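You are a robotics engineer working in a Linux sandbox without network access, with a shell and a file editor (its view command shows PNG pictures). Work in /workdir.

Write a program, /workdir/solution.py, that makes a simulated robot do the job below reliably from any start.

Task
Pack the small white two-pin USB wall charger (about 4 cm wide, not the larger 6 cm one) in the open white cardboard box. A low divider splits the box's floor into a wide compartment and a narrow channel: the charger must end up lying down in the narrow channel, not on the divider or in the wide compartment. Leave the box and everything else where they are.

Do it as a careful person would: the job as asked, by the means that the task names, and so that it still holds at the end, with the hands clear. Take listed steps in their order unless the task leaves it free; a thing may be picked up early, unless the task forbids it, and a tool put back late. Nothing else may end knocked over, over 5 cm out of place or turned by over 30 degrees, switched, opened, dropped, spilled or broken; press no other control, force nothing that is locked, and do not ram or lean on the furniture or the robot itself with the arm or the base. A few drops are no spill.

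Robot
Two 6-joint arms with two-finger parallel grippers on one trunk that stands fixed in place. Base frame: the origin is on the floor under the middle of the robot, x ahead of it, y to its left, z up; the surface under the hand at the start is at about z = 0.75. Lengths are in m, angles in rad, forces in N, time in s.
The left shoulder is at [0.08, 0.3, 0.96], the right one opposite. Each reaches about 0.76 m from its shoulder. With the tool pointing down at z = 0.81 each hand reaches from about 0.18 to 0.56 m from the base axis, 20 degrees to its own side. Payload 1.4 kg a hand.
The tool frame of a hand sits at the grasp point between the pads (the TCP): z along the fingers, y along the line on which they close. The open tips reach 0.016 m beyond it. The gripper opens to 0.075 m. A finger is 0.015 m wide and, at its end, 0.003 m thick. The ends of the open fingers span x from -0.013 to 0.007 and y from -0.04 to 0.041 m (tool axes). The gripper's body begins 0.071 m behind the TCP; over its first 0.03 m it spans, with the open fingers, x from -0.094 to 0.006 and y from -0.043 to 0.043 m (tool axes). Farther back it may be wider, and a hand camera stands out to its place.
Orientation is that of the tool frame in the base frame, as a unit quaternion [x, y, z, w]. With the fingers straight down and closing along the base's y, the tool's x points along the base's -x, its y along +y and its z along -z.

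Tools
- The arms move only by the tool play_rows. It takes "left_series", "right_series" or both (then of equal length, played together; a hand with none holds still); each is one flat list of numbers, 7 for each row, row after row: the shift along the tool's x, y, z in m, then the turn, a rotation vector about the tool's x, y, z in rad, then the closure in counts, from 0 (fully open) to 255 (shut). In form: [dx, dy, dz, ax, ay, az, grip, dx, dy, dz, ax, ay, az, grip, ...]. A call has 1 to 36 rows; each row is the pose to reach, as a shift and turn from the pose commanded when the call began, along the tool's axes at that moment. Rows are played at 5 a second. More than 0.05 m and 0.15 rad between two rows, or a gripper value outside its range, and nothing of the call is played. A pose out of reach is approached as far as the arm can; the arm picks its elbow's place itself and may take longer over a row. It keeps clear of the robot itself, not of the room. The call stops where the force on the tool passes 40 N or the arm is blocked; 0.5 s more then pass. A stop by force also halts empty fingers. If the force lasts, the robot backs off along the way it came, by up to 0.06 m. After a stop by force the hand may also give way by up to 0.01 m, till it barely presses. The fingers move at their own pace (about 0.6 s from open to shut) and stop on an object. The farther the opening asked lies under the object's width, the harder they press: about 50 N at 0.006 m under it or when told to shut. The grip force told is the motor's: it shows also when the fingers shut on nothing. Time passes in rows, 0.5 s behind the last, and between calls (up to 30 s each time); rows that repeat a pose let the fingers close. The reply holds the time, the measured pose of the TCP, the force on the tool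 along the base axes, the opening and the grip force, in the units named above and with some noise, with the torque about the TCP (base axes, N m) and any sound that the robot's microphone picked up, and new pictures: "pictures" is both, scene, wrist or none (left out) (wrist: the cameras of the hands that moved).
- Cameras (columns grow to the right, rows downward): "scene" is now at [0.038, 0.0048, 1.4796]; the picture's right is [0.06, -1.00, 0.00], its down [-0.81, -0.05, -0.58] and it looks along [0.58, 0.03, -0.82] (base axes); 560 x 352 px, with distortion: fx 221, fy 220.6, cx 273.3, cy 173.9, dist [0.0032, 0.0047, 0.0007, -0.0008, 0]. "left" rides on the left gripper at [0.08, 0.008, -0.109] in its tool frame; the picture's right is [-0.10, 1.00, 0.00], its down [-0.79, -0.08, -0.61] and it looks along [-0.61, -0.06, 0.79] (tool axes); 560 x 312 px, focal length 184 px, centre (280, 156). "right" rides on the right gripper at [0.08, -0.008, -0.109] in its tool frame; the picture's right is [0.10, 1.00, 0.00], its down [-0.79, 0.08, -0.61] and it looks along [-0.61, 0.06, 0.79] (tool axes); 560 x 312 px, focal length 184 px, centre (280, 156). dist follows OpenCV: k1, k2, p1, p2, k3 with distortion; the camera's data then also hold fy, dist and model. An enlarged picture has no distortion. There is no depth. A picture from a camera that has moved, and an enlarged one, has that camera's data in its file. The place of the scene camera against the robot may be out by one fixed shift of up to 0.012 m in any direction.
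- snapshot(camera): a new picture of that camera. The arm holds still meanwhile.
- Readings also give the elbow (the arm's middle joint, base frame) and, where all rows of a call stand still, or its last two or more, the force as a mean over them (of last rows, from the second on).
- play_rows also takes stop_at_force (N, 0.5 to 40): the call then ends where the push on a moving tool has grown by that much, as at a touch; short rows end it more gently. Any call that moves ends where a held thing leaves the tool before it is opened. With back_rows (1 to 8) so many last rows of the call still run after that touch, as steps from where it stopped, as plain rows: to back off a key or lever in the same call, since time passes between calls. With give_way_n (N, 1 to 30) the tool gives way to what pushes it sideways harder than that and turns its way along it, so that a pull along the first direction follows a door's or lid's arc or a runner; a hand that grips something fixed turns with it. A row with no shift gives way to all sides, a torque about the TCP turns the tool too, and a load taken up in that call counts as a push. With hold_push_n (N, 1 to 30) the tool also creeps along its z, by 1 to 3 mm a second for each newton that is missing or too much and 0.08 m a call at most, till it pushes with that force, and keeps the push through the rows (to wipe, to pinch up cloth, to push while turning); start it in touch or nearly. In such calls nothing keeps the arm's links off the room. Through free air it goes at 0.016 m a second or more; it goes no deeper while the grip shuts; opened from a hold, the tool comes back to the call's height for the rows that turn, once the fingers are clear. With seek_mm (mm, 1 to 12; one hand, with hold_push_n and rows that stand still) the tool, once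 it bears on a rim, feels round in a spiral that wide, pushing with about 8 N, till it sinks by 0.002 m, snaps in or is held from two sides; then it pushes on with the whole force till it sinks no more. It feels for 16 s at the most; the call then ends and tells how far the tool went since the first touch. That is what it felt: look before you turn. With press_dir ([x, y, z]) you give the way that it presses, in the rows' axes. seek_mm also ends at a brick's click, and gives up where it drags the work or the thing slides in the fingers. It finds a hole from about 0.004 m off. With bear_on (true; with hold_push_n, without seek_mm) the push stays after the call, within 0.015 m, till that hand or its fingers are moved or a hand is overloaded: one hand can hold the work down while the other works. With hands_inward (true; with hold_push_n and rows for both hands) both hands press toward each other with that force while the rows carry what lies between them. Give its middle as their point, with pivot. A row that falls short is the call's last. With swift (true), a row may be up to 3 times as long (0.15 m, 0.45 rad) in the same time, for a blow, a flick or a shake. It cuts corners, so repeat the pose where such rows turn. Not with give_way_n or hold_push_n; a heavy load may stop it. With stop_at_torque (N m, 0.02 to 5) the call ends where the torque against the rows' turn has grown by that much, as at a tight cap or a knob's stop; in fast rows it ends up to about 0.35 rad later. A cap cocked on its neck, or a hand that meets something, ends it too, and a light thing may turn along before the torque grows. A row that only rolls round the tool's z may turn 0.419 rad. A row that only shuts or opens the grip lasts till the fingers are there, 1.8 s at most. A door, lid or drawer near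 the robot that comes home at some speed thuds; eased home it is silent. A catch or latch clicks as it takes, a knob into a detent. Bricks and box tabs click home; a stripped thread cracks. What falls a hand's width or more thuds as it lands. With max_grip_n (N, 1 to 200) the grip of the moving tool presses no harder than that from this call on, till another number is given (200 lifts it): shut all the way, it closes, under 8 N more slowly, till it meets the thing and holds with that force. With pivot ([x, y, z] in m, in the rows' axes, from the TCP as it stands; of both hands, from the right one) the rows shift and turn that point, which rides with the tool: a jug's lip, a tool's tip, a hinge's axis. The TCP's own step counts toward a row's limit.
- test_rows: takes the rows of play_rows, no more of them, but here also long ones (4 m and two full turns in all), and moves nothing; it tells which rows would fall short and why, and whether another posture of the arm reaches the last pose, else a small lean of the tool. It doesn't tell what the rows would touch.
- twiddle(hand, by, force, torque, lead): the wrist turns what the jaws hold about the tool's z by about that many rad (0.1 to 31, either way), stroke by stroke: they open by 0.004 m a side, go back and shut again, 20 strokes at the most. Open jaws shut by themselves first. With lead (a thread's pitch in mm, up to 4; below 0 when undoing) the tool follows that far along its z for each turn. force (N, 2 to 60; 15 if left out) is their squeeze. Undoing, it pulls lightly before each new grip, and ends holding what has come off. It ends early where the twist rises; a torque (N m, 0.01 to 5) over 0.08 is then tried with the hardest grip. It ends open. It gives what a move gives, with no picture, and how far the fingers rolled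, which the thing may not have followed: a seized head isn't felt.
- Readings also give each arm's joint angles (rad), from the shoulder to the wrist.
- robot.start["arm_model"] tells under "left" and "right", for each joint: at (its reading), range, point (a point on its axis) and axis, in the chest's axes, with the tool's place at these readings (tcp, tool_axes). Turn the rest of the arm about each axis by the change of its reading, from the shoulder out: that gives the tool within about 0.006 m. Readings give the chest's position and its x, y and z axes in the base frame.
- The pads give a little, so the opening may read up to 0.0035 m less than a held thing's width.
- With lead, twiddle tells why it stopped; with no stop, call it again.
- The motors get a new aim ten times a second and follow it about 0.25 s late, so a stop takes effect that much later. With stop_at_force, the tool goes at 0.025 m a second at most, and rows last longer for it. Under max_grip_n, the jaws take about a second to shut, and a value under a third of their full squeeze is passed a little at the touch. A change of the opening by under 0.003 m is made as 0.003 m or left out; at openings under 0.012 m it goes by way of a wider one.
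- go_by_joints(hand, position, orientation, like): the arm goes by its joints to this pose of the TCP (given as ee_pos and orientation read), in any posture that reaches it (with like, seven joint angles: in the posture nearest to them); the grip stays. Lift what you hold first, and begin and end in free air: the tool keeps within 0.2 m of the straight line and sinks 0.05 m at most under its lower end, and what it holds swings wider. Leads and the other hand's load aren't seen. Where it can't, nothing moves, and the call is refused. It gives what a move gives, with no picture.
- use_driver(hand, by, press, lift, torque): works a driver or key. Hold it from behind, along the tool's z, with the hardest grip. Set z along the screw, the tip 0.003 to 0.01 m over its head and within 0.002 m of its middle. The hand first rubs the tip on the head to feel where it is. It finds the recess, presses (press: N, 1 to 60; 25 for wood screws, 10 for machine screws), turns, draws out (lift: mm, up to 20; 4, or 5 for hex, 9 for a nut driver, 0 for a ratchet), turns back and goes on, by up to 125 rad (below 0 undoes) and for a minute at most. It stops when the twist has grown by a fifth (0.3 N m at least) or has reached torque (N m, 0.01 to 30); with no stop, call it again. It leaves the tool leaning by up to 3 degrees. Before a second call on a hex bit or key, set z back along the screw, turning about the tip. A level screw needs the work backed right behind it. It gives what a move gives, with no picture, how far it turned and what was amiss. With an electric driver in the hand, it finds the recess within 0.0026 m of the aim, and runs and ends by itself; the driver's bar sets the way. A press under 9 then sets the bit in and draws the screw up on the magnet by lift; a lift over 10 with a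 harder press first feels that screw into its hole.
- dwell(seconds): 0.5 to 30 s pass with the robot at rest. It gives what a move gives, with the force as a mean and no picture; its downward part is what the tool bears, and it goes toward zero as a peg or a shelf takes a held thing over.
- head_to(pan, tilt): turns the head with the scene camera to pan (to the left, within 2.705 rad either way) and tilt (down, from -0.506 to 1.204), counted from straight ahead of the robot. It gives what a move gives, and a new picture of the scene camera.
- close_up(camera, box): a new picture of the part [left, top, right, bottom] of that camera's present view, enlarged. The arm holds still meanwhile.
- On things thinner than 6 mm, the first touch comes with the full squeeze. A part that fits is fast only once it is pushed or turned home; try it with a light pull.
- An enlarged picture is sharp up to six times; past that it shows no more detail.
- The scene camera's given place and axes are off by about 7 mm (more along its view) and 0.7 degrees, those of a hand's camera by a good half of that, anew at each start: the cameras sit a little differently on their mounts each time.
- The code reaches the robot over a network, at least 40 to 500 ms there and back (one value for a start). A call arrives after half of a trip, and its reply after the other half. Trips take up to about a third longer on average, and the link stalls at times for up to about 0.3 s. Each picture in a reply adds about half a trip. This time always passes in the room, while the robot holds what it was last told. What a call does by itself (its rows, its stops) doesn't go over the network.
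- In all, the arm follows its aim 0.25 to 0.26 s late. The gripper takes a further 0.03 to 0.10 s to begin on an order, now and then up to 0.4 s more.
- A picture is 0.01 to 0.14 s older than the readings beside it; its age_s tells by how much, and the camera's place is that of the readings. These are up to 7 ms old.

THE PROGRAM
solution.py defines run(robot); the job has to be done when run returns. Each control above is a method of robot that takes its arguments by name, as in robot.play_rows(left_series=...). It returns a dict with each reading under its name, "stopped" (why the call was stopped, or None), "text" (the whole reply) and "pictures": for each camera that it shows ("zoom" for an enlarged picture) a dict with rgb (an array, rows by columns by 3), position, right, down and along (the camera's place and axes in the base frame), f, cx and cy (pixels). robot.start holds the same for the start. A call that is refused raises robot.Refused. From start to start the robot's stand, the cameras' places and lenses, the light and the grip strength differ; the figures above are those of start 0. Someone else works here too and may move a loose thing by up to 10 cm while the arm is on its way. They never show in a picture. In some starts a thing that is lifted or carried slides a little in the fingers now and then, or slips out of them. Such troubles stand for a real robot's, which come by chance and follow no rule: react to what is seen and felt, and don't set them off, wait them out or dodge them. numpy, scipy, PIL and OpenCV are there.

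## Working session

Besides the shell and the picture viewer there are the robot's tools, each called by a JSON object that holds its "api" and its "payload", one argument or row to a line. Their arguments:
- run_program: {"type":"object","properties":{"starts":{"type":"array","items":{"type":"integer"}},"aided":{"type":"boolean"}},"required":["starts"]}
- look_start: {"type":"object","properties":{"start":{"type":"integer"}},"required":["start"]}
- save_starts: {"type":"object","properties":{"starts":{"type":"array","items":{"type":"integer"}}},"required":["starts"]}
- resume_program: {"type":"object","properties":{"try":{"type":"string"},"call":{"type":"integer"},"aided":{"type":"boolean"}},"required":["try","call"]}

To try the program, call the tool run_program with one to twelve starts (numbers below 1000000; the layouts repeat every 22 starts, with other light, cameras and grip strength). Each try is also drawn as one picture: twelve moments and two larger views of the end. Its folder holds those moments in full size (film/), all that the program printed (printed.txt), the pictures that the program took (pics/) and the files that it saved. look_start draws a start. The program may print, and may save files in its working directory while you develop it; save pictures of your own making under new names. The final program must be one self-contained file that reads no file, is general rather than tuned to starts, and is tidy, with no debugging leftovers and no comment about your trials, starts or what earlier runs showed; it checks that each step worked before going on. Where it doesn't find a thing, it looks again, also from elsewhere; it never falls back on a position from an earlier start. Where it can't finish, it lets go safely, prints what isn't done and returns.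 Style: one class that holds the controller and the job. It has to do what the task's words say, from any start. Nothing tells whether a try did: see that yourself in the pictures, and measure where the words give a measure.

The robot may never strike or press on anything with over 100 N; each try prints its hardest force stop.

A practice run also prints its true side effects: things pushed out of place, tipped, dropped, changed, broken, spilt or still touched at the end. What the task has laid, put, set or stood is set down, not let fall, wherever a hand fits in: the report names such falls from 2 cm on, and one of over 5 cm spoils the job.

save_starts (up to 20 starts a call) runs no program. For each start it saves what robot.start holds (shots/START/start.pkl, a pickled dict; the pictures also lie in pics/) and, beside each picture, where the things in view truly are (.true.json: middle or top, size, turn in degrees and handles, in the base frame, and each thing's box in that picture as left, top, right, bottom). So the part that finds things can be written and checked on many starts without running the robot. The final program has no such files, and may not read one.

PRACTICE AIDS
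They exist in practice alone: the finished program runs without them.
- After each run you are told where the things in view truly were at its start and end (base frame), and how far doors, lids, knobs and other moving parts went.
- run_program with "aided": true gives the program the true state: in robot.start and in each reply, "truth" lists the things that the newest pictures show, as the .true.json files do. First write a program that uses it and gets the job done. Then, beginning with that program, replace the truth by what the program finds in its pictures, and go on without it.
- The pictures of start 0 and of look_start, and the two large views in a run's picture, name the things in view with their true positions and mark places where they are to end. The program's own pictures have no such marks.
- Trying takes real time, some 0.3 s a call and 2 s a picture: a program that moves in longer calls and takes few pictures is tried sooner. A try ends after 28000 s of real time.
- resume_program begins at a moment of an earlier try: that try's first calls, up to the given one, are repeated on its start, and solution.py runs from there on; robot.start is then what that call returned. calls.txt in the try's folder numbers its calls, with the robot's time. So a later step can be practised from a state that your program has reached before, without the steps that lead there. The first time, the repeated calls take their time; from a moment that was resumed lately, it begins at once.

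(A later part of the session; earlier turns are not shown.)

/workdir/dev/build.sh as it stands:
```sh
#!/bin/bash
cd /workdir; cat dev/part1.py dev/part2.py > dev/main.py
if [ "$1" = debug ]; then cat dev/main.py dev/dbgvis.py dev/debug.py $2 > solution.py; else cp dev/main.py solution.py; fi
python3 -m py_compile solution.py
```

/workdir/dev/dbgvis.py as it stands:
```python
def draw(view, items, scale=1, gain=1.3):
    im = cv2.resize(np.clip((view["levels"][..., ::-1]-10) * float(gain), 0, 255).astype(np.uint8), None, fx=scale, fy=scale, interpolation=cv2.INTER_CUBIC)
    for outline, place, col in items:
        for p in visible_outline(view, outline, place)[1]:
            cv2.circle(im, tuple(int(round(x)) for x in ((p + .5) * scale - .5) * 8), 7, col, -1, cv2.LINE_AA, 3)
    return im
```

```bash
cd /workdir && dev/build.sh && md5sum solution.py; grep -n "DROP" runs/025_start49/dbg.txt; awk '/DROP/{f=1} f' runs/025_start49/dbg.txt | cut -c1-210 | head -190
```

```text
2de28bb0bc0aaa999cb73ff25e5ad672  solution.py
39:DROP -0.2066669771324836
DROP -0.2066669771324836
t40.9 rows 2 [553.9 -18.1 965.8] F [-7.9, -2.4, -1.5] w 0.0572 0.1  ['heard: thud']
t42.6 rows 2 [554.4 -17.7 967.2] F [-6.3, -1.2, -1.6] w 0.0 44.3  
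> stand_clear
> travel
t48.3 rows 20 [ 337.4 -301.5  888.9] F [-0.3, -0.1, 2.3] w 0.0 44.4  
    miss [ 0.4 -0.2  0.1][ 0.   1.3 -1.7]
t50.2 rows 2 [ 336.7 -301.9  887.3] F [-0.9, 1.2, 1.3] w 0.0749 0.1  
> find_box
  fit 9 box 0.93 [-0.1 -0.2  0.1][14.4 -4.7  3. ] 
  fit 9 box 0.72 [ 0.  -0.2  0.2][14.7 -4.3  2.7] 
> find_charger
> travel
t74.4 rows 19 [575.7 -38.4 967.4] F [-11.8, -6.8, -3.7] w 0.0749 0.1  
    miss [ 0.4 -0.2  0.2][-1.3  1.8  1.9]
  fit 13 box 0.97 [-0.2 -0.  -2.5][-15.3   4.1   0.4] 
< find_charger cpu 21.8
> choose_grip
> pick
t89.6 rows 2 [575.9 -38.6 967.7] F [-4.3, -2.6, -1.2] w 0.0538 0.1  
> travel
t92.8 rows 9 [574.5 -11.2 963.1] F [10.1, 4.0, 2.0] w 0.0538 0.0  
    miss [-0.1  0.  -0.2][ 1.1 -0.9 -2.6]
  fit 15 box 0.88 [-0.4 -0.3 -0.4][-3.7 -3.1  5. ] 
t96.4 rows 8 [571.4   1.3 844.5] F [0.7, -1.0, 2.5] w 0.0538 0.0  
    miss [ 0.  -0.3  0.1][ 0.1 -0.5  2.8]
  fit 16 box 0.81 [-0.1  1.1  0.9][ 0.8  1.9 -0.6] 
  fit 17 cha 0.95 [-0.5  0.4 -0.4][ 1.   1.4 -2.3] inbox [ 12.  114.3  14.4] [   0.2   -0.6 -140.7] TRUE [ -4.9 101.2  15. ] yaw 220 tilt 90 z[0.754, 0.777]
  fit 17 cha 0.93 [-0.4  0.2 -0.5][ 1.2  1.7 -2.4] inbox [ 12.1 114.5  14.2] [   0.2   -0.5 -140.8] TRUE [ -4.9 101.2  15. ] yaw 220 tilt 90 z[0.754, 0.777]
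t100.7 rows 4 [574.4  11.8 804.5] F [-7.3, -3.1, 1.8] w 0.0538 0.0  
    miss [ 0.3 -0.1  0.2][0.3 0.3 1. ]
t101.8 rows 1 [574.7  11.5 804.4] F [2.1, 0.2, -0.8] w 0.0538 0.1  
    settled [-0.1 -0.  -0.1][0.6 0.  0.9]
  fit 18 cha 0.89 [ 0.3 -0.1 -0.2][ 0.4 -0.1  0.7] inbox [ 12.5 114.3  15.1] [  -0.2    0.2 -140.9] TRUE [ -4.9 101.2  15. ] yaw 220 tilt 90 z[0.754, 0.777]
  fit 18 cha 0.84 [ 0.2 -0.6 -2.2][ 2.3  4.3 -0.1] inbox [ 14.1 118.7  14.3] [   0.2    0.6 -142.9] TRUE [ -4.9 101.2  15. ] yaw 220 tilt 90 z[0.754, 0.777]
t104.3 rows 2 [575.1  11.6 789.6] F [-1.8, -1.1, 2.6] w 0.0538 0.1  
    miss [ 0.3 -0.6  0.1][0.6 0.2 5.4]
t105.5 rows 1 [577.5  14.5 789.1] F [5.5, 1.5, -0.1] w 0.0538 0.0  
t106.6 rows 1 [577.9  13.6 789. ] F [6.9, 3.6, -0.7] w 0.0538 0.1  
t107.7 rows 1 [577.5  15.  788.5] F [5.9, 2.0, -0.5] w 0.0538 0.0  
t108.9 rows 1 [578.6  13.2 788.7] F [3.7, 3.0, 0.1] w 0.0538 0.0  
t110.2 rows 1 [577.1  14.4 788. ] F [-5.4, -1.0, 1.1] w 0.0538 0.2  
    settled [ 0.8 -2.8 -0.7][2.6 3.  3.8]
  fit 19 cha 0.93 [ 0.1  0.1 -0. ][ 0.6 -0.5 -0.4] inbox [ 13.1 113.8  14.7] [  -0.1   -0.1 -140.9] TRUE [ -4.9 101.2  15. ] yaw 220 tilt 90 z[0.754, 0.777]
  fit 19 cha 0.93 [0.1 0.9 9.8][ 5.5  3.1 -0.5] inbox [ 17.8 117.6  14.6] [  -0.6   -0.6 -131.1] TRUE [ -4.9 101.2  15. ] yaw 220 tilt 90 z[0.754, 0.777]
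t112.5 rows 1 [577.7  14.1 788.6] F [1.9, 0.4, 0.3] w 0.0538 0.0  
t113.6 rows 1 [577.3  15.  788.6] F [5.1, 2.7, 0.5] w 0.0538 0.0  
t114.8 rows 1 [578.3  13.1 788.7] F [7.2, 3.0, -0.8] w 0.0538 0.0  
t115.9 rows 1 [577.4  15.  788.6] F [5.1, 2.4, 0.7] w 0.0538 0.1  
t117.0 rows 1 [578.1  13.6 788.5] F [1.4, 0.5, 0.3] w 0.0538 0.1  
    settled [ 0.8 -2.9 -1.1][3.7 2.1 4.7]
  fit 20 cha 0.90 [ 0.1 -0.  -0.1][ 1.  -0.8  0.6] inbox [ 13.4 113.7  15.3] [  -0.1    0.1 -141. ] TRUE [ -4.9 101.2  15. ] yaw 220 tilt 90 z[0.754, 0.777]
  fit 20 cha 0.97 [ 0.8 -0.1  6. ][4.5 1.  0.4] inbox [ 16.8 115.6  15. ] [  -0.6    0.6 -134.8] TRUE [ -4.9 101.2  15. ] yaw 220 tilt 90 z[0.754, 0.777]
t119.3 rows 1 [578.3  13.3 788.4] F [-1.0, 0.4, -0.2] w 0.0538 0.0  
t120.4 rows 1 [577.8  13.1 788.6] F [-2.4, -1.1, 0.7] w 0.0538 0.1  
t121.6 rows 1 [577.7  13.8 788.6] F [0.9, 0.1, 0.4] w 0.0538 0.0  
t122.7 rows 1 [578.5  12.2 788.5] F [4.6, 2.6, 0.3] w 0.0538 0.0  
t123.8 rows 1 [577.9  13.7 788.5] F [3.6, 1.0, 0.0] w 0.0538 0.0  
    settled [ 0.7 -2.8 -1.1][2.5 2.9 4.1]
  fit 21 cha 0.93 [ 0.1 -0.1 -0. ][ 0.2 -0.2  0. ] inbox [ 13.6 113.5  15.3] [   0.     0.2 -141. ] TRUE [ -4.9 101.2  15. ] yaw 220 tilt 90 z[0.754, 0.777]
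  fit 21 cha 0.90 [-0.1  0.3  0. ][ 2.1 -2.3  0.2] inbox [ 15.6 111.5  15.4] [  -0.    -0.3 -140.9] TRUE [ -4.9 101.2  15. ] yaw 220 tilt 90 z[0.754, 0.777]
t126.1 rows 1 [578.6  12.  788.2] F [-0.6, 0.4, 0.9] w 0.0538 0.1  
t127.3 rows 1 [577.7  13.7 788.5] F [6.0, 2.9, -0.7] w 0.0538 0.1  
t128.4 rows 1 [578.6  12.2 788. ] F [1.3, 0.6, 1.0] w 0.0538 0.0  
t129.5 rows 1 [578.2  13.5 788.6] F [5.8, 2.7, -0.2] w 0.0538 0.1  
t130.6 rows 1 [578.4  12.4 787.7] F [-3.1, -0.6, 2.2] w 0.0538 0.0  
    settled [ 0.6 -2.8 -1.2][2.8 1.8 3.3]
  fit 22 cha 0.93 [-0.1  0.  -0.1][ 1.1 -1.  -0.7] inbox [ 14.8 112.6  14.6] [   0.    -0.  -141.1] TRUE [ -4.9 101.2  15. ] yaw 220 tilt 90 z[0.754, 0.777]
  fit 22 cha 0.87 [-0.1  0.6  3.5][ 4.9 -0.5 -0.7] inbox [ 18.6 113.2  14.6] [  -0.3   -0.5 -137.4] TRUE [ -4.9 101.2  15. ] yaw 220 tilt 90 z[0.754, 0.777]
t133.8 rows 2 [576.1  12.3 791.1] F [3.1, 1.6, 1.8] w 0.0383 57.7  
t135.6 rows 4 [572.4  11.5 812.5] F [-1.8, -0.1, -3.5] w 0.0383 58.2  
    miss [-0.6  1.3  0.2][-3.7 -0.8 -8.6]
  fit 23 box 0.90 [ 0.4 -0.1  0.7][ 7.6 -5.   1.9] 
< pick cpu 5.0
  fit 24 cha 0.96 [-6.7  0.3  3.7][ 0.5  1.1 -0.1] inbox [  2.9 118.8  33.6] [  -8.1   -5.5 -121.6] TRUE [ -8.6 102.4  36.8] yaw 233 tilt 91 z[0.772, 0.801]
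  fit 24 cha 0.96 [-7.9  0.3  2.4][ 0.8  1.1 -0.4] inbox [  3.2 118.8  33.2] [  -7.3   -6.4 -122.9] TRUE [ -8.6 102.4  36.8] yaw 233 tilt 91 z[0.772, 0.801]
> lay_on_table
> travel
t144.6 rows 20 [342.6  -1.3 821.4] F [-1.5, -0.1, 2.5] w 0.0382 56.7  
    miss [-0.5  1.1 -0. ][-2.1 -0.3 -1.7]
t146.1 rows 3 [341.3  -2.9 792.5] F [0.1, 0.1, 2.7] w 0.0382 56.8  
    miss [-0.7  0.9 -0.1][-3.4 -1.9 -0.6]
t147.2 rows 1 [341.6  -3.3 791.5] F [-0.1, 1.7, -0.5] w 0.0382 56.9  
t148.3 rows 1 [341.5  -4.8 790.2] F [-1.9, -0.1, -0.7] w 0.0382 56.4  
t149.5 rows 1 [341.5  -4.7 790.4] F [-0.5, -1.9, -1.5] w 0.0382 56.4  
t150.7 rows 1 [341.6  -4.8 790.3] F [-0.6, -0.2, -1.4] w 0.0382 56.3  
t151.8 rows 1 [342.5  -2.8 791.4] F [-1.4, -2.6, -1.0] w 0.038 56.0  
    settled [0.1 1.5 0.2][-2.2 -1.8 -1.7]
t153.3 rows 2 [342.6  -2.8 791.4] F [-1.4, -1.6, -0.5] w 0.054 0.1  
t154.8 rows 4 [325.2  -1.3 805.3] F [3.1, 3.9, -4.2] w 0.054 0.2  ["right hand out of reach, approached as far as the arm can: row 3 (row 3: the arm would meet the robot's body; short by 0.01 m and 0.0 rad)"]
!! move RuntimeError('the arm stopped (short of its goal)')
!! lay_on_table RuntimeError('the arm stopped (short of its goal)')
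> stand_clear
t156.4 rows 3 [322.8  -4.  831.6] F [1.2, -1.2, -3.8] w 0.054 0.0  
    miss [-0.2  0.3 -0.4][-2.4 -2.7  1.3]
> travel
t158.0 rows 11 [324.4 -18.3 838.9] F [0.9, 2.4, -2.4] w 0.054 0.1  ["right hand out of reach, approached as far as the arm can: row 1 (row 1: the arm would meet the robot's body; short by 0.017 m and 0.052 rad)
!! move RuntimeError('the arm stopped (short of its goal)')
!! travel RuntimeError('the arm stopped (short of its goal)')
!! stand_clear RuntimeError('the arm stopped (short of its goal)')
> stand_clear
> travel
t159.6 rows 10 [324.1 -23.3 838.8] F [0.7, 2.3, -1.4] w 0.054 0.0  ["right hand out of reach, approached as far as the arm can: row 1 (row 1: the arm would meet the robot's body; short by 0.032 m and 0.087 rad)
!! move RuntimeError('the arm stopped (short of its goal)')
!! travel RuntimeError('the arm stopped (short of its goal)')
!! stand_clear RuntimeError('the arm stopped (short of its goal)')
> stand_clear
> travel
t163.0 rows 10 [ 338.8 -302.9  896.5] F [-7.0, 0.7, -1.4] w 0.054 0.0  
    miss [-0.   0.7  0.1][ 1.4 -0.1 -0.4]
t164.5 rows 2 [ 339.  -303.   896.6] F [-1.6, 1.0, -1.9] w 0.0751 0.0  
> find_box
  fit 25 box 0.98 [-0.  -0.   0.5][14.6 -1.5  0.6] 
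  fit 25 box 0.74 [0.2 0.  0.6][15.2 -0.9 -0.3] 
> find_charger
< find_charger cpu 4.2
> choose_grip
> pick
t175.9 rows 2 [ 339.  -303.   896.6] F [-1.2, 1.3, -0.1] w 0.058 0.0  
> travel
t180.8 rows 17 [356.5 -17.8 843.7] F [-4.4, -4.3, 0.8] w 0.058 0.1  
    miss [-0.  -0.1 -0.1][-3.1 -1.3 -0.1]
  fit 27 cha 0.98 [ 0.1 -0.4  0.9][-15.6   3.6  -8.3] inbox [-232.6   83.2    5.2] [  -0.     0.4 -176.7] TRUE [-235.4   79.5   11. ] yaw 184 tilt 90 z[0.75, 0.773]
  fit 27 cha 0.97 [ 0.  -0.4  1. ][-15.6   3.6  -8.3] inbox [-232.6   83.2    5.2] [  -0.     0.4 -176.6] TRUE [-235.4   79.5   11. ] yaw 184 tilt 90 z[0.75, 0.773]
t184.0 rows 4 [347.8 -15.2 800.7] F [0.6, -1.9, 4.3] w 0.058 0.0  
    miss [-0.1  0.   0.1][-1.4 -0.   0. ]
t185.1 rows 1 [350.3 -15.6 800.5] F [0.8, 0.3, -0.5] w 0.058 0.0  
    settled [ 0.1 -0.5 -0.3][ 1.1 -0.4 -0.2]
  fit 28 cha 0.98 [-0.2  0.4 -0.1][1.4 0.1 0. ] inbox [-215.5   80.3   11.5] [   0.2   -0.4 -176.8] TRUE [-235.4   79.5   11. ] yaw 184 tilt 90 z[0.75, 0.773]
  fit 28 cha 0.98 [-0.2  0.5 -0.1][ 1.4 -0.   0.1] inbox [-215.5   80.2   11.6] [   0.2   -0.5 -176.8] TRUE [-235.4   79.5   11. ] yaw 184 tilt 90 z[0.75, 0.773]
t187.9 rows 2 [350.3 -15.6 780.2] F [-0.5, -0.1, 3.0] w 0.058 0.0  
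    miss [-0.  -0.1 -0.1][-0.3 -0.6 -0.5]
    settled [-0.  -0.1 -0.1][-0.3 -0.6 -0.5]
  fit 29 cha 0.94 [-0.4  0.8 -0. ][ 0.2 -0.  -0.9] inbox [-215.3   80.4   10.6] [   0.4   -0.8 -176.9] TRUE [-235.4   79.5   11. ] yaw 184 tilt 90 z[0.75, 0.773]
  fit 29 cha 0.85 [-6.   0.4  0.3][0.2 0.4 0.3] inbox [-215.3   80.8   11.8] [   6.    -0.5 -176.6] TRUE [-235.4   79.5   11. ] yaw 184 tilt 90 z[0.75, 0.773]
t191.4 rows 2 [350.7 -14.3 780.1] F [-0.9, 0.6, 0.7] w 0.0412 58.3  
t193.1 rows 4 [350.1 -14.8 809.8] F [0.5, 0.3, -2.4] w 0.0412 57.9  
    miss [-0.1  0.   0.1][-0.6 -0.5 -0.3]
  fit 30 cha 0.96 [ 0.1  0.7 -0.1][-0.2  1.3  0.6] inbox [-216.2   81.2   40.9] [   0.5   -0.7 -176.7] TRUE [-236.4   79.5   41. ] yaw 184 tilt 90 z[0.779, 0.803]
  fit 30 cha 0.96 [ 0.1  0.7 -0. ][-0.2  1.4  0.6] inbox [-216.2   81.3   40.9] [   0.4   -0.7 -176.7] TRUE [-236.4   79.5   41. ] yaw 184 tilt 90 z[0.779, 0.803]
> pack
> travel
t197.2 rows 6 [331.3  -7.7 965.4] F [-1.4, -2.3, -3.7] w 0.0412 58.0  
    miss [-0.2 -0.   0.1][-0.2 -0.2 -0.2]
> travel
t200.4 rows 9 [565.8 -51.6 961.8] F [-12.1, -2.8, -4.7] w 0.0412 58.1  
    miss [-0.3  0.4 -0. ][-1.8 -0.3 -3.8]
  fit 31 box 0.98 [-1.   0.6 -0.9][ 1.8 -8.   0.8] 
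t204.1 rows 8 [580.  -11.4 861.8] F [-2.0, -0.8, -0.2] w 0.0412 57.5  
    miss [-0.1 -0.3  0.1][3.3 0.6 1.1]
  fit 32 box 0.94 [0.1 0.1 0.5][-0.7  5.3  1. ] 
  fit 33 cha 0.84 [-2.3  0.2 -1. ][ 0.2 -0.1  0.4] inbox [11.8 92.1 92.5] [  2.3   5.3 178.9] TRUE [-7.7 93.1 92.8] yaw 180 tilt 85 z[0.827, 0.856]
  fit 33 cha 0.82 [-14.6   2.6  -2.6][ 0.7  0.6 -3.3] inbox [12.3 92.8 88.9] [ 14.7   3.6 178.2] TRUE [-7.7 93.1 92.8] yaw 180 tilt 85 z[0.827, 0.856]
t208.3 rows 4 [577.5  -2.1 818.6] F [-6.7, -2.0, 0.0] w 0.0412 57.9  
    miss [-0.1 -0.2 -0.2][ 1.6 -1.   2.4]
t209.4 rows 1 [577.8  -1.6 818.8] F [-2.2, -1.1, 0.0] w 0.0412 57.4  
t210.5 rows 1 [576.5  -1.7 819.9] F [-10.6, -3.6, -0.7] w 0.0412 57.9  
t212.0 rows 1 [576.2  -1.6 819.9] F [-0.3, -0.8, -0.3] w 0.0412 57.8  
t213.1 rows 1 [577.4  -1.6 818.1] F [-7.8, -3.6, -0.4] w 0.0412 57.5  
    settled [-0.1 -0.  -0. ][ 1.5 -0.5  1.9]
  fit 34 box 0.80 [-0.1 -0.   0. ][ 0.8 -1.6  1.3] 
  fit 35 cha 0.84 [ 1.9 -0.3  0.9][-0.1 -0.7 -0.2] inbox [  7.1 103.   47.7] [  -1.9    2.2 -179.3] TRUE [-12.1 103.8  49.3] yaw 181 tilt 88 z[0.786, 0.812]
  fit 35 cha 0.76 [-11.2   7.8   1.9][-0.   0.7 -7.2] inbox [  7.1 104.4  40.7] [  11.3   -5.6 -178.6] TRUE [-12.1 103.8  49.3] yaw 181 tilt 88 z[0.786, 0.812]
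t217.3 rows 4 [577.1  -1.4 788.9] F [6.7, 1.8, 0.2] w 0.0412 58.0  
    miss [-0.1  0.4 -0. ][ 0.4  0.1 -2.7]
  fit 36 box 0.88 [-0.3 -0.1 -0.2][-2.  -1.7  1.2] 
t219.5 rows 1 [574.9  -7.7 789.5] F [-10.3, -3.4, -0.1] w 0.0412 58.0  
t220.6 rows 1 [575.6  -2.7 789.3] F [5.7, 2.6, -0.5] w 0.0412 57.3  
t221.8 rows 1 [574.8  -7.2 787.9] F [-11.5, -3.2, -0.5] w 0.0412 57.7  
    settled [-0.6  1.4  0.8][-0.1 -1.5  1.2]
t223.3 rows 2 [574.7  -7.  788. ] F [-2.3, 0.1, 0.4] w 0.0572 0.1  
t225.7 rows 7 [578.   -7.2 859.1] F [15.5, 4.7, 0.0] w 0.0572 0.0  
    miss [-0.3  0.1  0.2][ 2.   0.2 -4.1]
  fit 37 box 0.90 [ 0.4  0.3 -0. ][ 0.5  3.3 -2.3] 
  fit 38 cha 0.83 [ 0.2 -0.8  0.3][-1.9  2.  -0.4] inbox [ 3.1 97.5 16.3] [  -0.2    0.8 -178.9] TRUE [-16.   99.7  15. ] yaw 181 tilt 90 z[0.754, 0.777]
  fit 38 cha 0.77 [-32.3   0.2   3.7][-2.2 15.9 -2. ] inbox [  2.3 111.4  14.7] [  32.3   -0.6 -175.5] TRUE [-16.   99.7  15. ] yaw 181 tilt 90 z[0.754, 0.777]
< pack cpu 4.8
> confirm
> stand_clear
> travel
t234.7 rows 24 [ 339.4 -300.5  889.3] F [-0.5, -1.0, 2.4] w 0.0572 0.0  
    miss [ 0.3 -0.   0.2][ 2.   2.3 -2.1]
t236.2 rows 2 [ 338.9 -300.5  888.5] F [1.4, -1.5, 1.7] w 0.0751 0.0  
> find_box
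  fit 39 box 0.97 [0.  0.  0.1][12.3 -4.1  0.1] 
  fit 39 box 0.75 [ 0.2 -0.   0.2][12.8 -3.4 -0.6] 
  fit 40 cha 0.89 [-0.2  0.  -0.1][0.1 3.5 1. ] inbox [  3.1 100.5  17.4] [  -1.5    1.2 -178.9] TRUE [-16.   99.7  15. ] yaw 181 tilt 90 z[0.754, 0.777]
  fit 40 cha 0.90 [2.3 7.4 2.5][-0.9  3.2  3.7] inbox [  2.1 100.1  20. ] [  -4.1   -6.2 -176.2] TRUE [-16.   99.7  15. ] yaw 181 tilt 90 z[0.754, 0.777]
```

View /workdir/runs/025_start49/film.png

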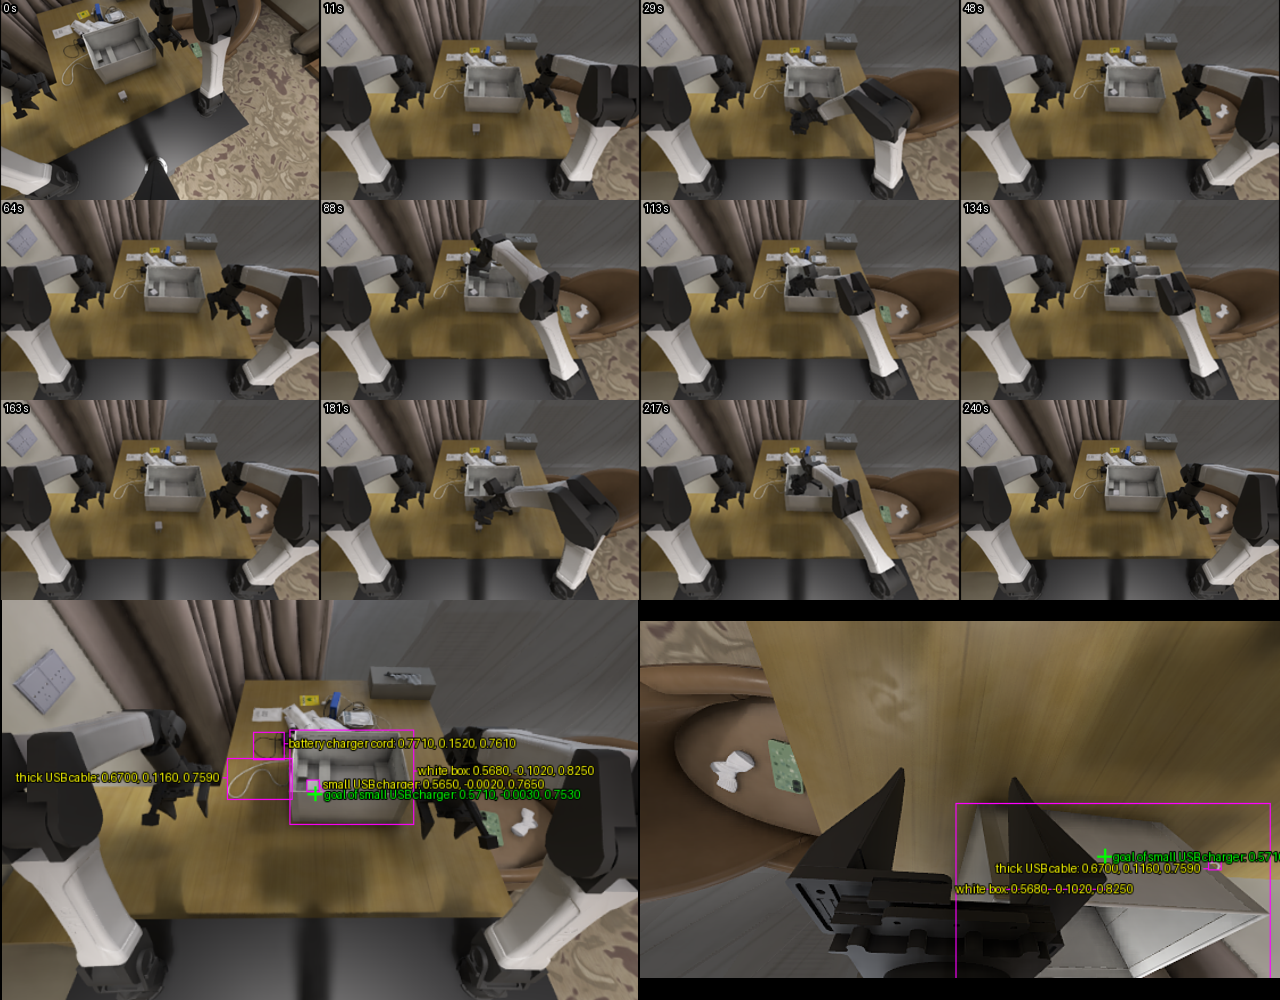

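{"api": "run_program", "payload": {
  "starts": [144,145,146,147,148,149,150,151,152,153,154,155]
}}

```text
start 144: the program ran to its end; ended at 66 s after 42 calls; force stops 0; side effects: none; picture: runs/026_start144/film.png
truly, at the start (base frame, m): small USB charger middle [0.331, -0.05, 0.761], turned -90.0 degrees; narrow box compartment top [0.567, -0.051, 0.753], turned -93.0 degrees; white box middle [0.562, -0.15, 0.825], turned -93.0 degrees; thick USB cable middle [0.67, 0.066, 0.759]; battery charger cord middle [0.771, 0.102, 0.761]
truly, at the end (base frame, m): small USB charger middle [0.562, -0.05, 0.765], turned -92.0 degrees; narrow box compartment top [0.567, -0.051, 0.753], turned -93.0 degrees; white box middle [0.562, -0.15, 0.825], turned -93.0 degrees; thick USB cable middle [0.67, 0.066, 0.759]; battery charger cord middle [0.771, 0.102, 0.761]; battery charger plug middle [0.739, 0.049, 0.755], turned 100.0 degrees
The charger lies in the narrow channel.

start 145: the program ran to its end; ended at 65 s after 44 calls; force stops 0; side effects: none; picture: runs/026_start145/film.png
truly, at the start (base frame, m): small USB charger middle [0.331, 0.05, 0.761], turned -90.0 degrees; narrow box compartment top [0.567, 0.049, 0.753], turned -93.0 degrees; white box middle [0.562, -0.05, 0.825], turned -93.0 degrees; thick USB cable middle [0.67, 0.166, 0.759]; battery charger plug middle [0.739, 0.149, 0.755], turned 100.0 degrees; battery charger cord middle [0.771, 0.202, 0.761]; cotton bud sachet middle [0.783, -0.181, 0.762], turned -34.0 degrees; battery charger middle [0.793, 0.119, 0.765], turned 178.0 degrees
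truly, at the end (base frame, m): small USB charger middle [0.561, 0.049, 0.765], turned -92.0 degrees; narrow box compartment top [0.567, 0.049, 0.753], turned -93.0 degrees; thick USB cable middle [0.67, 0.166, 0.759]; white box middle [0.562, -0.05, 0.825], turned -93.0 degrees; battery charger plug middle [0.739, 0.149, 0.755], turned 100.0 degrees; battery charger cord middle [0.771, 0.202, 0.761]; battery charger middle [0.793, 0.119, 0.765], turned 178.0 degrees
The charger lies in the narrow channel.

start 146: the program ran to its end; ended at 75 s after 43 calls; force stops 0; side effects: none; picture: runs/026_start146/film.png
truly, at the start (base frame, m): small USB charger middle [0.331, 0.0, 0.761], turned -90.0 degrees; narrow box compartment top [0.567, -0.001, 0.753], turned -93.0 degrees; white box middle [0.562, -0.1, 0.825], turned -93.0 degrees; thick USB cable middle [0.67, 0.116, 0.759]; cotton bud sachet middle [0.783, -0.231, 0.762], turned -34.0 degrees; battery charger cord middle [0.771, 0.152, 0.761]
truly, at the end (base frame, m): small USB charger middle [0.561, 0.0, 0.765], turned -92.0 degrees; narrow box compartment top [0.567, -0.001, 0.753], turned -93.0 degrees; white box middle [0.562, -0.1, 0.825], turned -93.0 degrees; thick USB cable middle [0.67, 0.116, 0.759]; battery charger plug middle [0.739, 0.099, 0.755], turned 100.0 degrees; battery charger cord middle [0.771, 0.152, 0.761]
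The charger lies in the narrow channel.

start 147: the program ran to its end; ended at 58 s after 44 calls; force stops 0; side effects: none; picture: runs/026_start147/film.png
truly, at the start (base frame, m): small USB charger middle [0.331, 0.05, 0.761], turned -90.0 degrees; narrow box compartment top [0.567, 0.049, 0.753], turned -93.0 degrees; white box middle [0.562, -0.05, 0.825], turned -93.0 degrees; thick USB cable middle [0.67, 0.166, 0.759]; battery charger plug middle [0.739, 0.149, 0.755], turned 100.0 degrees; battery charger cord middle [0.771, 0.202, 0.761]; cotton bud sachet middle [0.783, -0.181, 0.762], turned -34.0 degrees; battery charger middle [0.793, 0.119, 0.765], turned 178.0 degrees
truly, at the end (base frame, m): small USB charger middle [0.562, 0.049, 0.765], turned -93.0 degrees; narrow box compartment top [0.567, 0.049, 0.753], turned -93.0 degrees; thick USB cable middle [0.67, 0.166, 0.759]; white box middle [0.562, -0.05, 0.825], turned -93.0 degrees; battery charger plug middle [0.739, 0.149, 0.755], turned 100.0 degrees; battery charger cord middle [0.771, 0.202, 0.761]; battery charger middle [0.793, 0.119, 0.765], turned 178.0 degrees
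The charger lies in the narrow channel.

start 148: the program ran to its end; ended at 69 s after 42 calls; force stops 0; side effects: none; picture: runs/026_start148/film.png
truly, at the start (base frame, m): small USB charger middle [0.331, 0.0, 0.761], turned -90.0 degrees; narrow box compartment top [0.567, -0.001, 0.753], turned -93.0 degrees; white box middle [0.562, -0.1, 0.825], turned -93.0 degrees; thick USB cable middle [0.67, 0.116, 0.759]; cotton bud sachet middle [0.783, -0.231, 0.762], turned -34.0 degrees; battery charger plug middle [0.739, 0.099, 0.755], turned 100.0 degrees; battery charger cord middle [0.771, 0.152, 0.761]
truly, at the end (base frame, m): small USB charger middle [0.561, 0.0, 0.765], turned -92.0 degrees; narrow box compartment top [0.567, -0.001, 0.753], turned -93.0 degrees; white box middle [0.563, -0.1, 0.825], turned -93.0 degrees; thick USB cable middle [0.67, 0.116, 0.759]; battery charger plug middle [0.739, 0.099, 0.755], turned 100.0 degrees; battery charger cord middle [0.771, 0.152, 0.761]
The charger lies in the narrow channel.

start 149: the program ran to its end; ended at 57 s after 45 calls; force stops 0; side effects: none; picture: runs/026_start149/film.png
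truly, at the start (base frame, m): small USB charger middle [0.331, 0.05, 0.761], turned -90.0 degrees; narrow box compartment top [0.567, 0.049, 0.753], turned -93.0 degrees; white box middle [0.562, -0.05, 0.825], turned -93.0 degrees; thick USB cable middle [0.67, 0.166, 0.759]; battery charger plug middle [0.739, 0.149, 0.755], turned 100.0 degrees; battery charger cord middle [0.771, 0.202, 0.761]; cotton bud sachet middle [0.783, -0.181, 0.762], turned -34.0 degrees
truly, at the end (base frame, m): small USB charger middle [0.563, 0.049, 0.765], turned -90.0 degrees; narrow box compartment top [0.567, 0.049, 0.753], turned -93.0 degrees; thick USB cable middle [0.67, 0.166, 0.759]; white box middle [0.562, -0.051, 0.825], turned -93.0 degrees; battery charger plug middle [0.739, 0.149, 0.755], turned 100.0 degrees; battery charger cord middle [0.771, 0.202, 0.761]
The charger lies in the narrow channel.

start 150: the program ran to its end; ended at 64 s after 45 calls; force stops 0; side effects: none; picture: runs/026_start150/film.png
truly, at the start (base frame, m): small USB charger middle [0.331, 0.0, 0.761], turned -90.0 degrees; narrow box compartment top [0.567, -0.001, 0.753], turned -93.0 degrees; white box middle [0.562, -0.1, 0.825], turned -93.0 degrees; thick USB cable middle [0.67, 0.116, 0.759]; cotton bud sachet middle [0.783, -0.231, 0.762], turned -34.0 degrees; battery charger cord middle [0.771, 0.152, 0.761]
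truly, at the end (base frame, m): small USB charger middle [0.561, -0.001, 0.765], turned -92.0 degrees; narrow box compartment top [0.567, -0.001, 0.753], turned -93.0 degrees; white box middle [0.562, -0.101, 0.825], turned -93.0 degrees; thick USB cable middle [0.67, 0.116, 0.759]; battery charger plug middle [0.739, 0.099, 0.755], turned 100.0 degrees; battery charger cord middle [0.771, 0.152, 0.761]
The charger lies in the narrow channel.

start 151: the program ran to its end; ended at 56 s after 41 calls; force stops 0; side effects: none; picture: runs/026_start151/film.png
truly, at the start (base frame, m): small USB charger middle [0.331, 0.0, 0.761], turned -90.0 degrees; narrow box compartment top [0.567, -0.001, 0.753], turned -93.0 degrees; white box middle [0.562, -0.1, 0.825], turned -93.0 degrees; thick USB cable middle [0.67, 0.116, 0.759]; cotton bud sachet middle [0.783, -0.231, 0.762], turned -34.0 degrees; battery charger cord middle [0.771, 0.152, 0.761]
truly, at the end (base frame, m): small USB charger middle [0.561, 0.0, 0.765], turned -91.0 degrees; narrow box compartment top [0.567, -0.001, 0.753], turned -93.0 degrees; white box middle [0.562, -0.1, 0.825], turned -93.0 degrees; thick USB cable middle [0.67, 0.116, 0.759]; battery charger plug middle [0.739, 0.099, 0.755], turned 100.0 degrees; battery charger cord middle [0.771, 0.152, 0.761]
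The charger lies in the narrow channel.

start 152: the program ran to its end; ended at 64 s after 51 calls; force stops 0; side effects: none; picture: runs/026_start152/film.png
truly, at the start (base frame, m): small USB charger middle [0.331, 0.0, 0.761], turned -90.0 degrees; narrow box compartment top [0.567, -0.001, 0.753], turned -93.0 degrees; white box middle [0.562, -0.1, 0.825], turned -93.0 degrees; thick USB cable middle [0.67, 0.116, 0.759]; cotton bud sachet middle [0.783, -0.231, 0.762], turned -34.0 degrees; battery charger plug middle [0.739, 0.099, 0.755], turned 100.0 degrees; battery charger cord middle [0.771, 0.152, 0.761]
truly, at the end (base frame, m): small USB charger middle [0.562, 0.0, 0.765], turned -93.0 degrees; narrow box compartment top [0.567, -0.001, 0.753], turned -93.0 degrees; white box middle [0.563, -0.1, 0.825], turned -93.0 degrees; thick USB cable middle [0.67, 0.116, 0.759]; battery charger plug middle [0.739, 0.099, 0.755], turned 100.0 degrees; battery charger cord middle [0.771, 0.152, 0.761]
The charger lies in the narrow channel.

start 153: the program ran to its end; ended at 69 s after 53 calls; force stops 0; side effects: none; picture: runs/026_start153/film.png
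truly, at the start (base frame, m): small USB charger middle [0.331, 0.0, 0.761], turned -90.0 degrees; narrow box compartment top [0.567, -0.001, 0.753], turned -93.0 degrees; white box middle [0.562, -0.1, 0.825], turned -93.0 degrees; thick USB cable middle [0.67, 0.116, 0.759]; cotton bud sachet middle [0.783, -0.231, 0.762], turned -34.0 degrees; battery charger cord middle [0.771, 0.152, 0.761]
truly, at the end (base frame, m): small USB charger middle [0.561, -0.001, 0.765], turned -92.0 degrees; narrow box compartment top [0.567, -0.001, 0.753], turned -93.0 degrees; white box middle [0.563, -0.1, 0.825], turned -93.0 degrees; thick USB cable middle [0.67, 0.116, 0.759]; battery charger plug middle [0.739, 0.099, 0.755], turned 100.0 degrees; battery charger cord middle [0.771, 0.152, 0.761]
The charger lies in the narrow channel.

start 154: the program ran to its end; ended at 60 s after 41 calls; force stops 0; side effects: none; picture: runs/026_start154/film.png
truly, at the start (base frame, m): small USB charger middle [0.331, -0.05, 0.761], turned -90.0 degrees; narrow box compartment top [0.567, -0.051, 0.753], turned -93.0 degrees; white box middle [0.562, -0.15, 0.825], turned -93.0 degrees; thick USB cable middle [0.67, 0.066, 0.759]; battery charger cord middle [0.771, 0.102, 0.761]
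truly, at the end (base frame, m): small USB charger middle [0.564, -0.048, 0.765], turned -94.0 degrees; narrow box compartment top [0.567, -0.051, 0.753], turned -93.0 degrees; white box middle [0.563, -0.15, 0.825], turned -93.0 degrees; thick USB cable middle [0.67, 0.066, 0.759]; battery charger cord middle [0.771, 0.102, 0.761]; battery charger plug middle [0.739, 0.049, 0.755], turned 100.0 degrees
The charger lies in the narrow channel.

start 155: the program ran to its end; ended at 60 s after 48 calls; force stops 0; side effects: none; picture: runs/026_start155/film.png
truly, at the start (base frame, m): small USB charger middle [0.331, 0.05, 0.761], turned -90.0 degrees; narrow box compartment top [0.567, 0.049, 0.753], turned -93.0 degrees; white box middle [0.562, -0.05, 0.825], turned -93.0 degrees; thick USB cable middle [0.67, 0.166, 0.759]; battery charger cord middle [0.771, 0.202, 0.761]; cotton bud sachet middle [0.783, -0.181, 0.762], turned -34.0 degrees
truly, at the end (base frame, m): small USB charger middle [0.564, 0.048, 0.765], turned -92.0 degrees; narrow box compartment top [0.567, 0.048, 0.753], turned -93.0 degrees; thick USB cable middle [0.67, 0.166, 0.759]; white box middle [0.562, -0.051, 0.825], turned -93.0 degrees; battery charger plug middle [0.739, 0.149, 0.755], turned 100.0 degrees; battery charger cord middle [0.771, 0.202, 0.761]
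The charger lies in the narrow channel.
```

View /workdir/runs/026_start154/film.png

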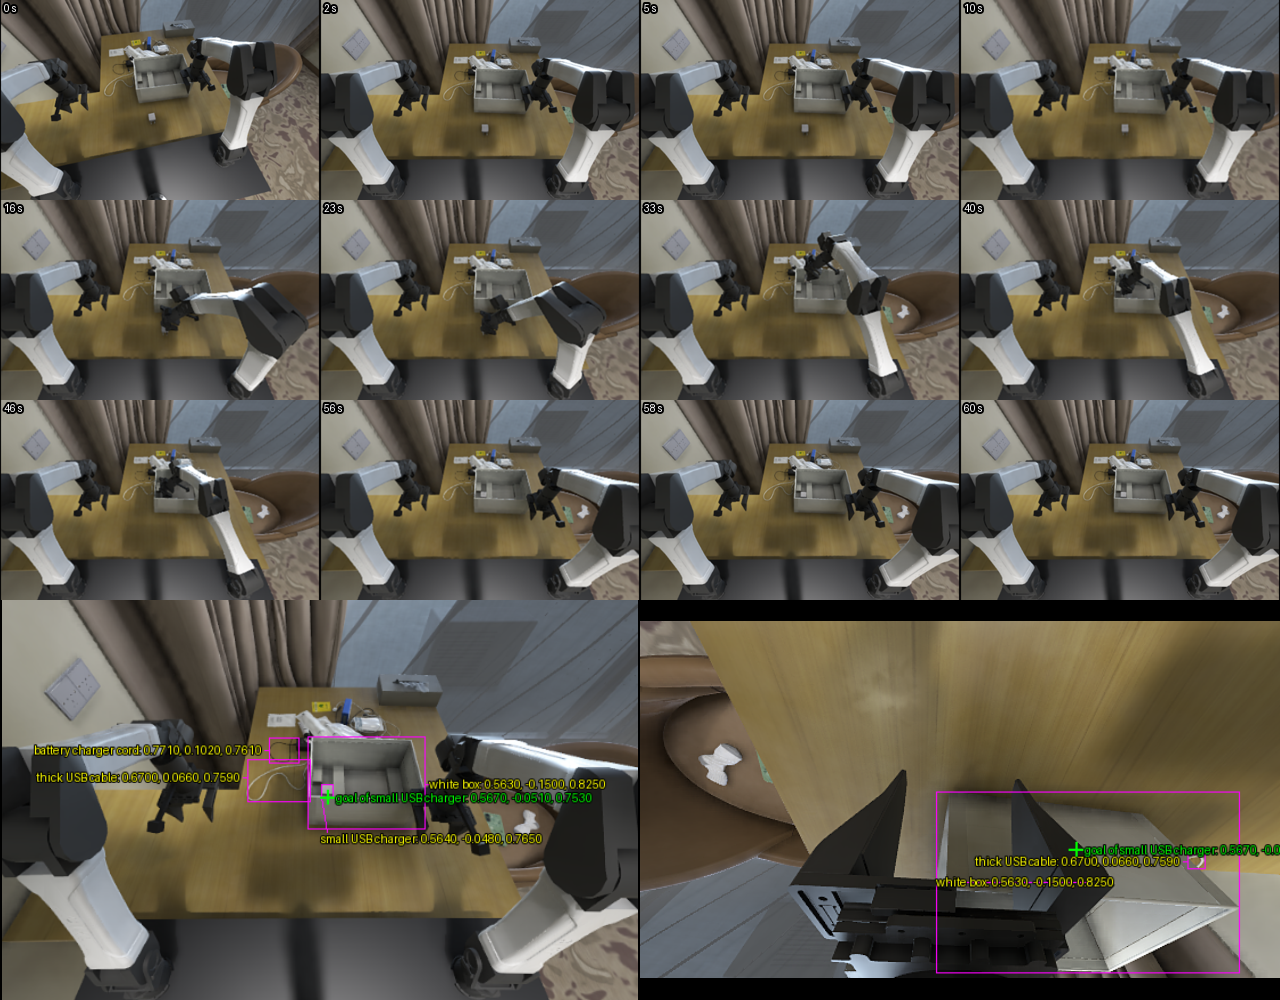

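```bash
cd /workdir && md5sum solution.py && grep -nE "open\(|pickle|truth|imwrite|sleep" solution.py; python3 - <<'E'
import glob, cv2, numpy as np
tiles=[]
for d in sorted(glob.glob('runs/024_*')+glob.glob('runs/026_*')):
    ps=sorted(p for p in glob.glob(d+'/pics/*') if p.endswith(('.png','.jpg')))
    z=[p for p in ps if 'zoom' in p or 'close' in p]
    p=z[-2]
    im=cv2.resize(cv2.imread(p),(320,178)); cv2.putText(im,d[-3:],(4,16),0,.55,(0,255,255),1); tiles.append(im)
cv2.imwrite('dev/ends_024_026.png',np.vstack([np.hstack(tiles[i:i+4]) for i in range(0,24,4)]))
E
```

```text
2de28bb0bc0aaa999cb73ff25e5ad672  solution.py
```

View /workdir/dev/ends_024_026.png

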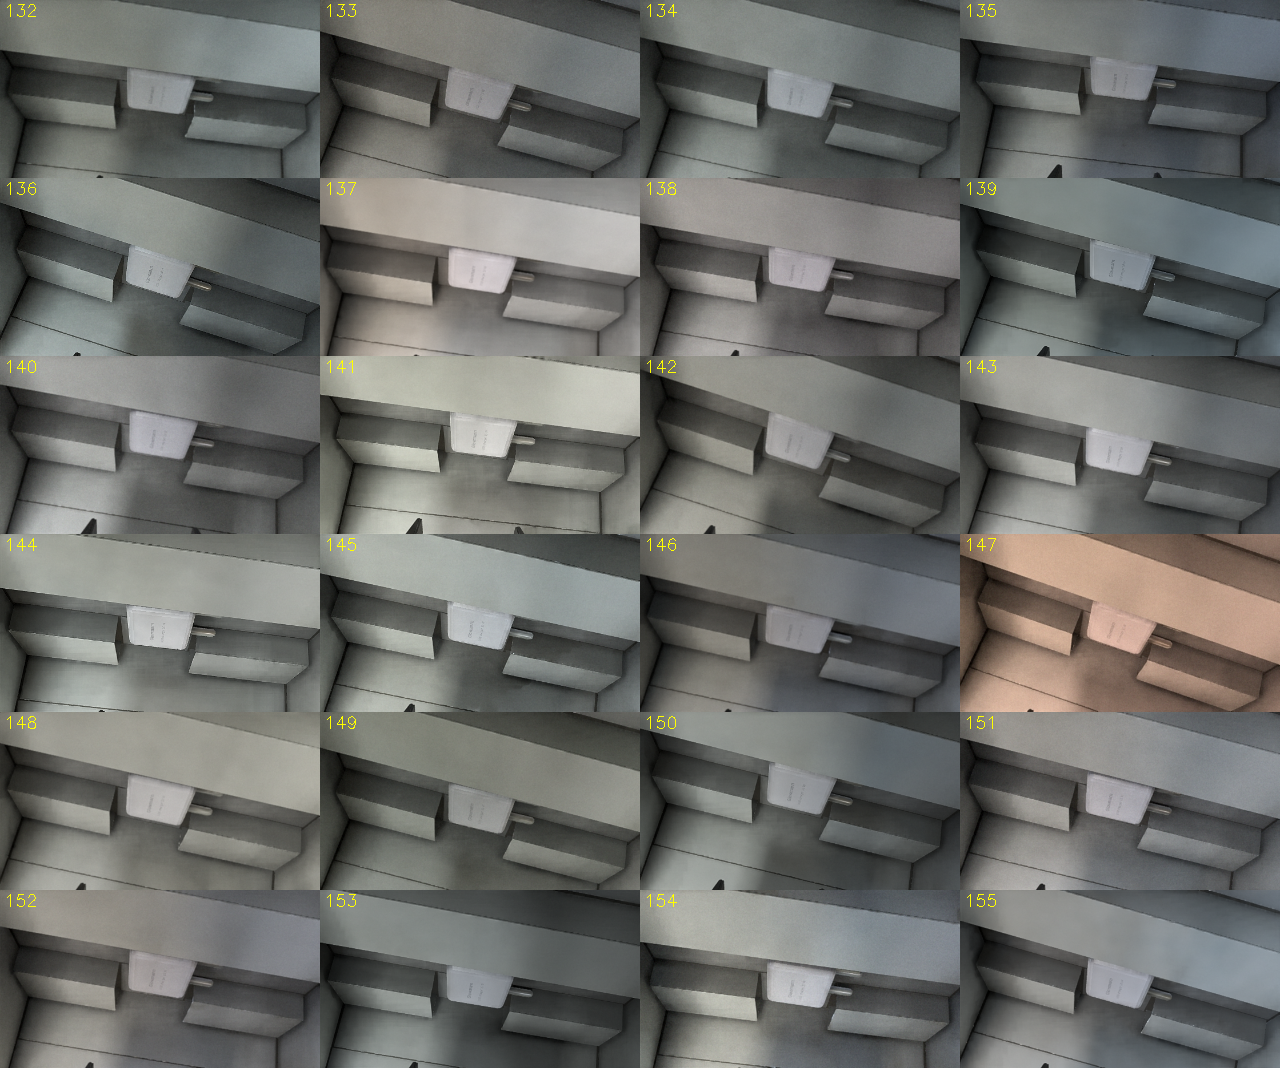

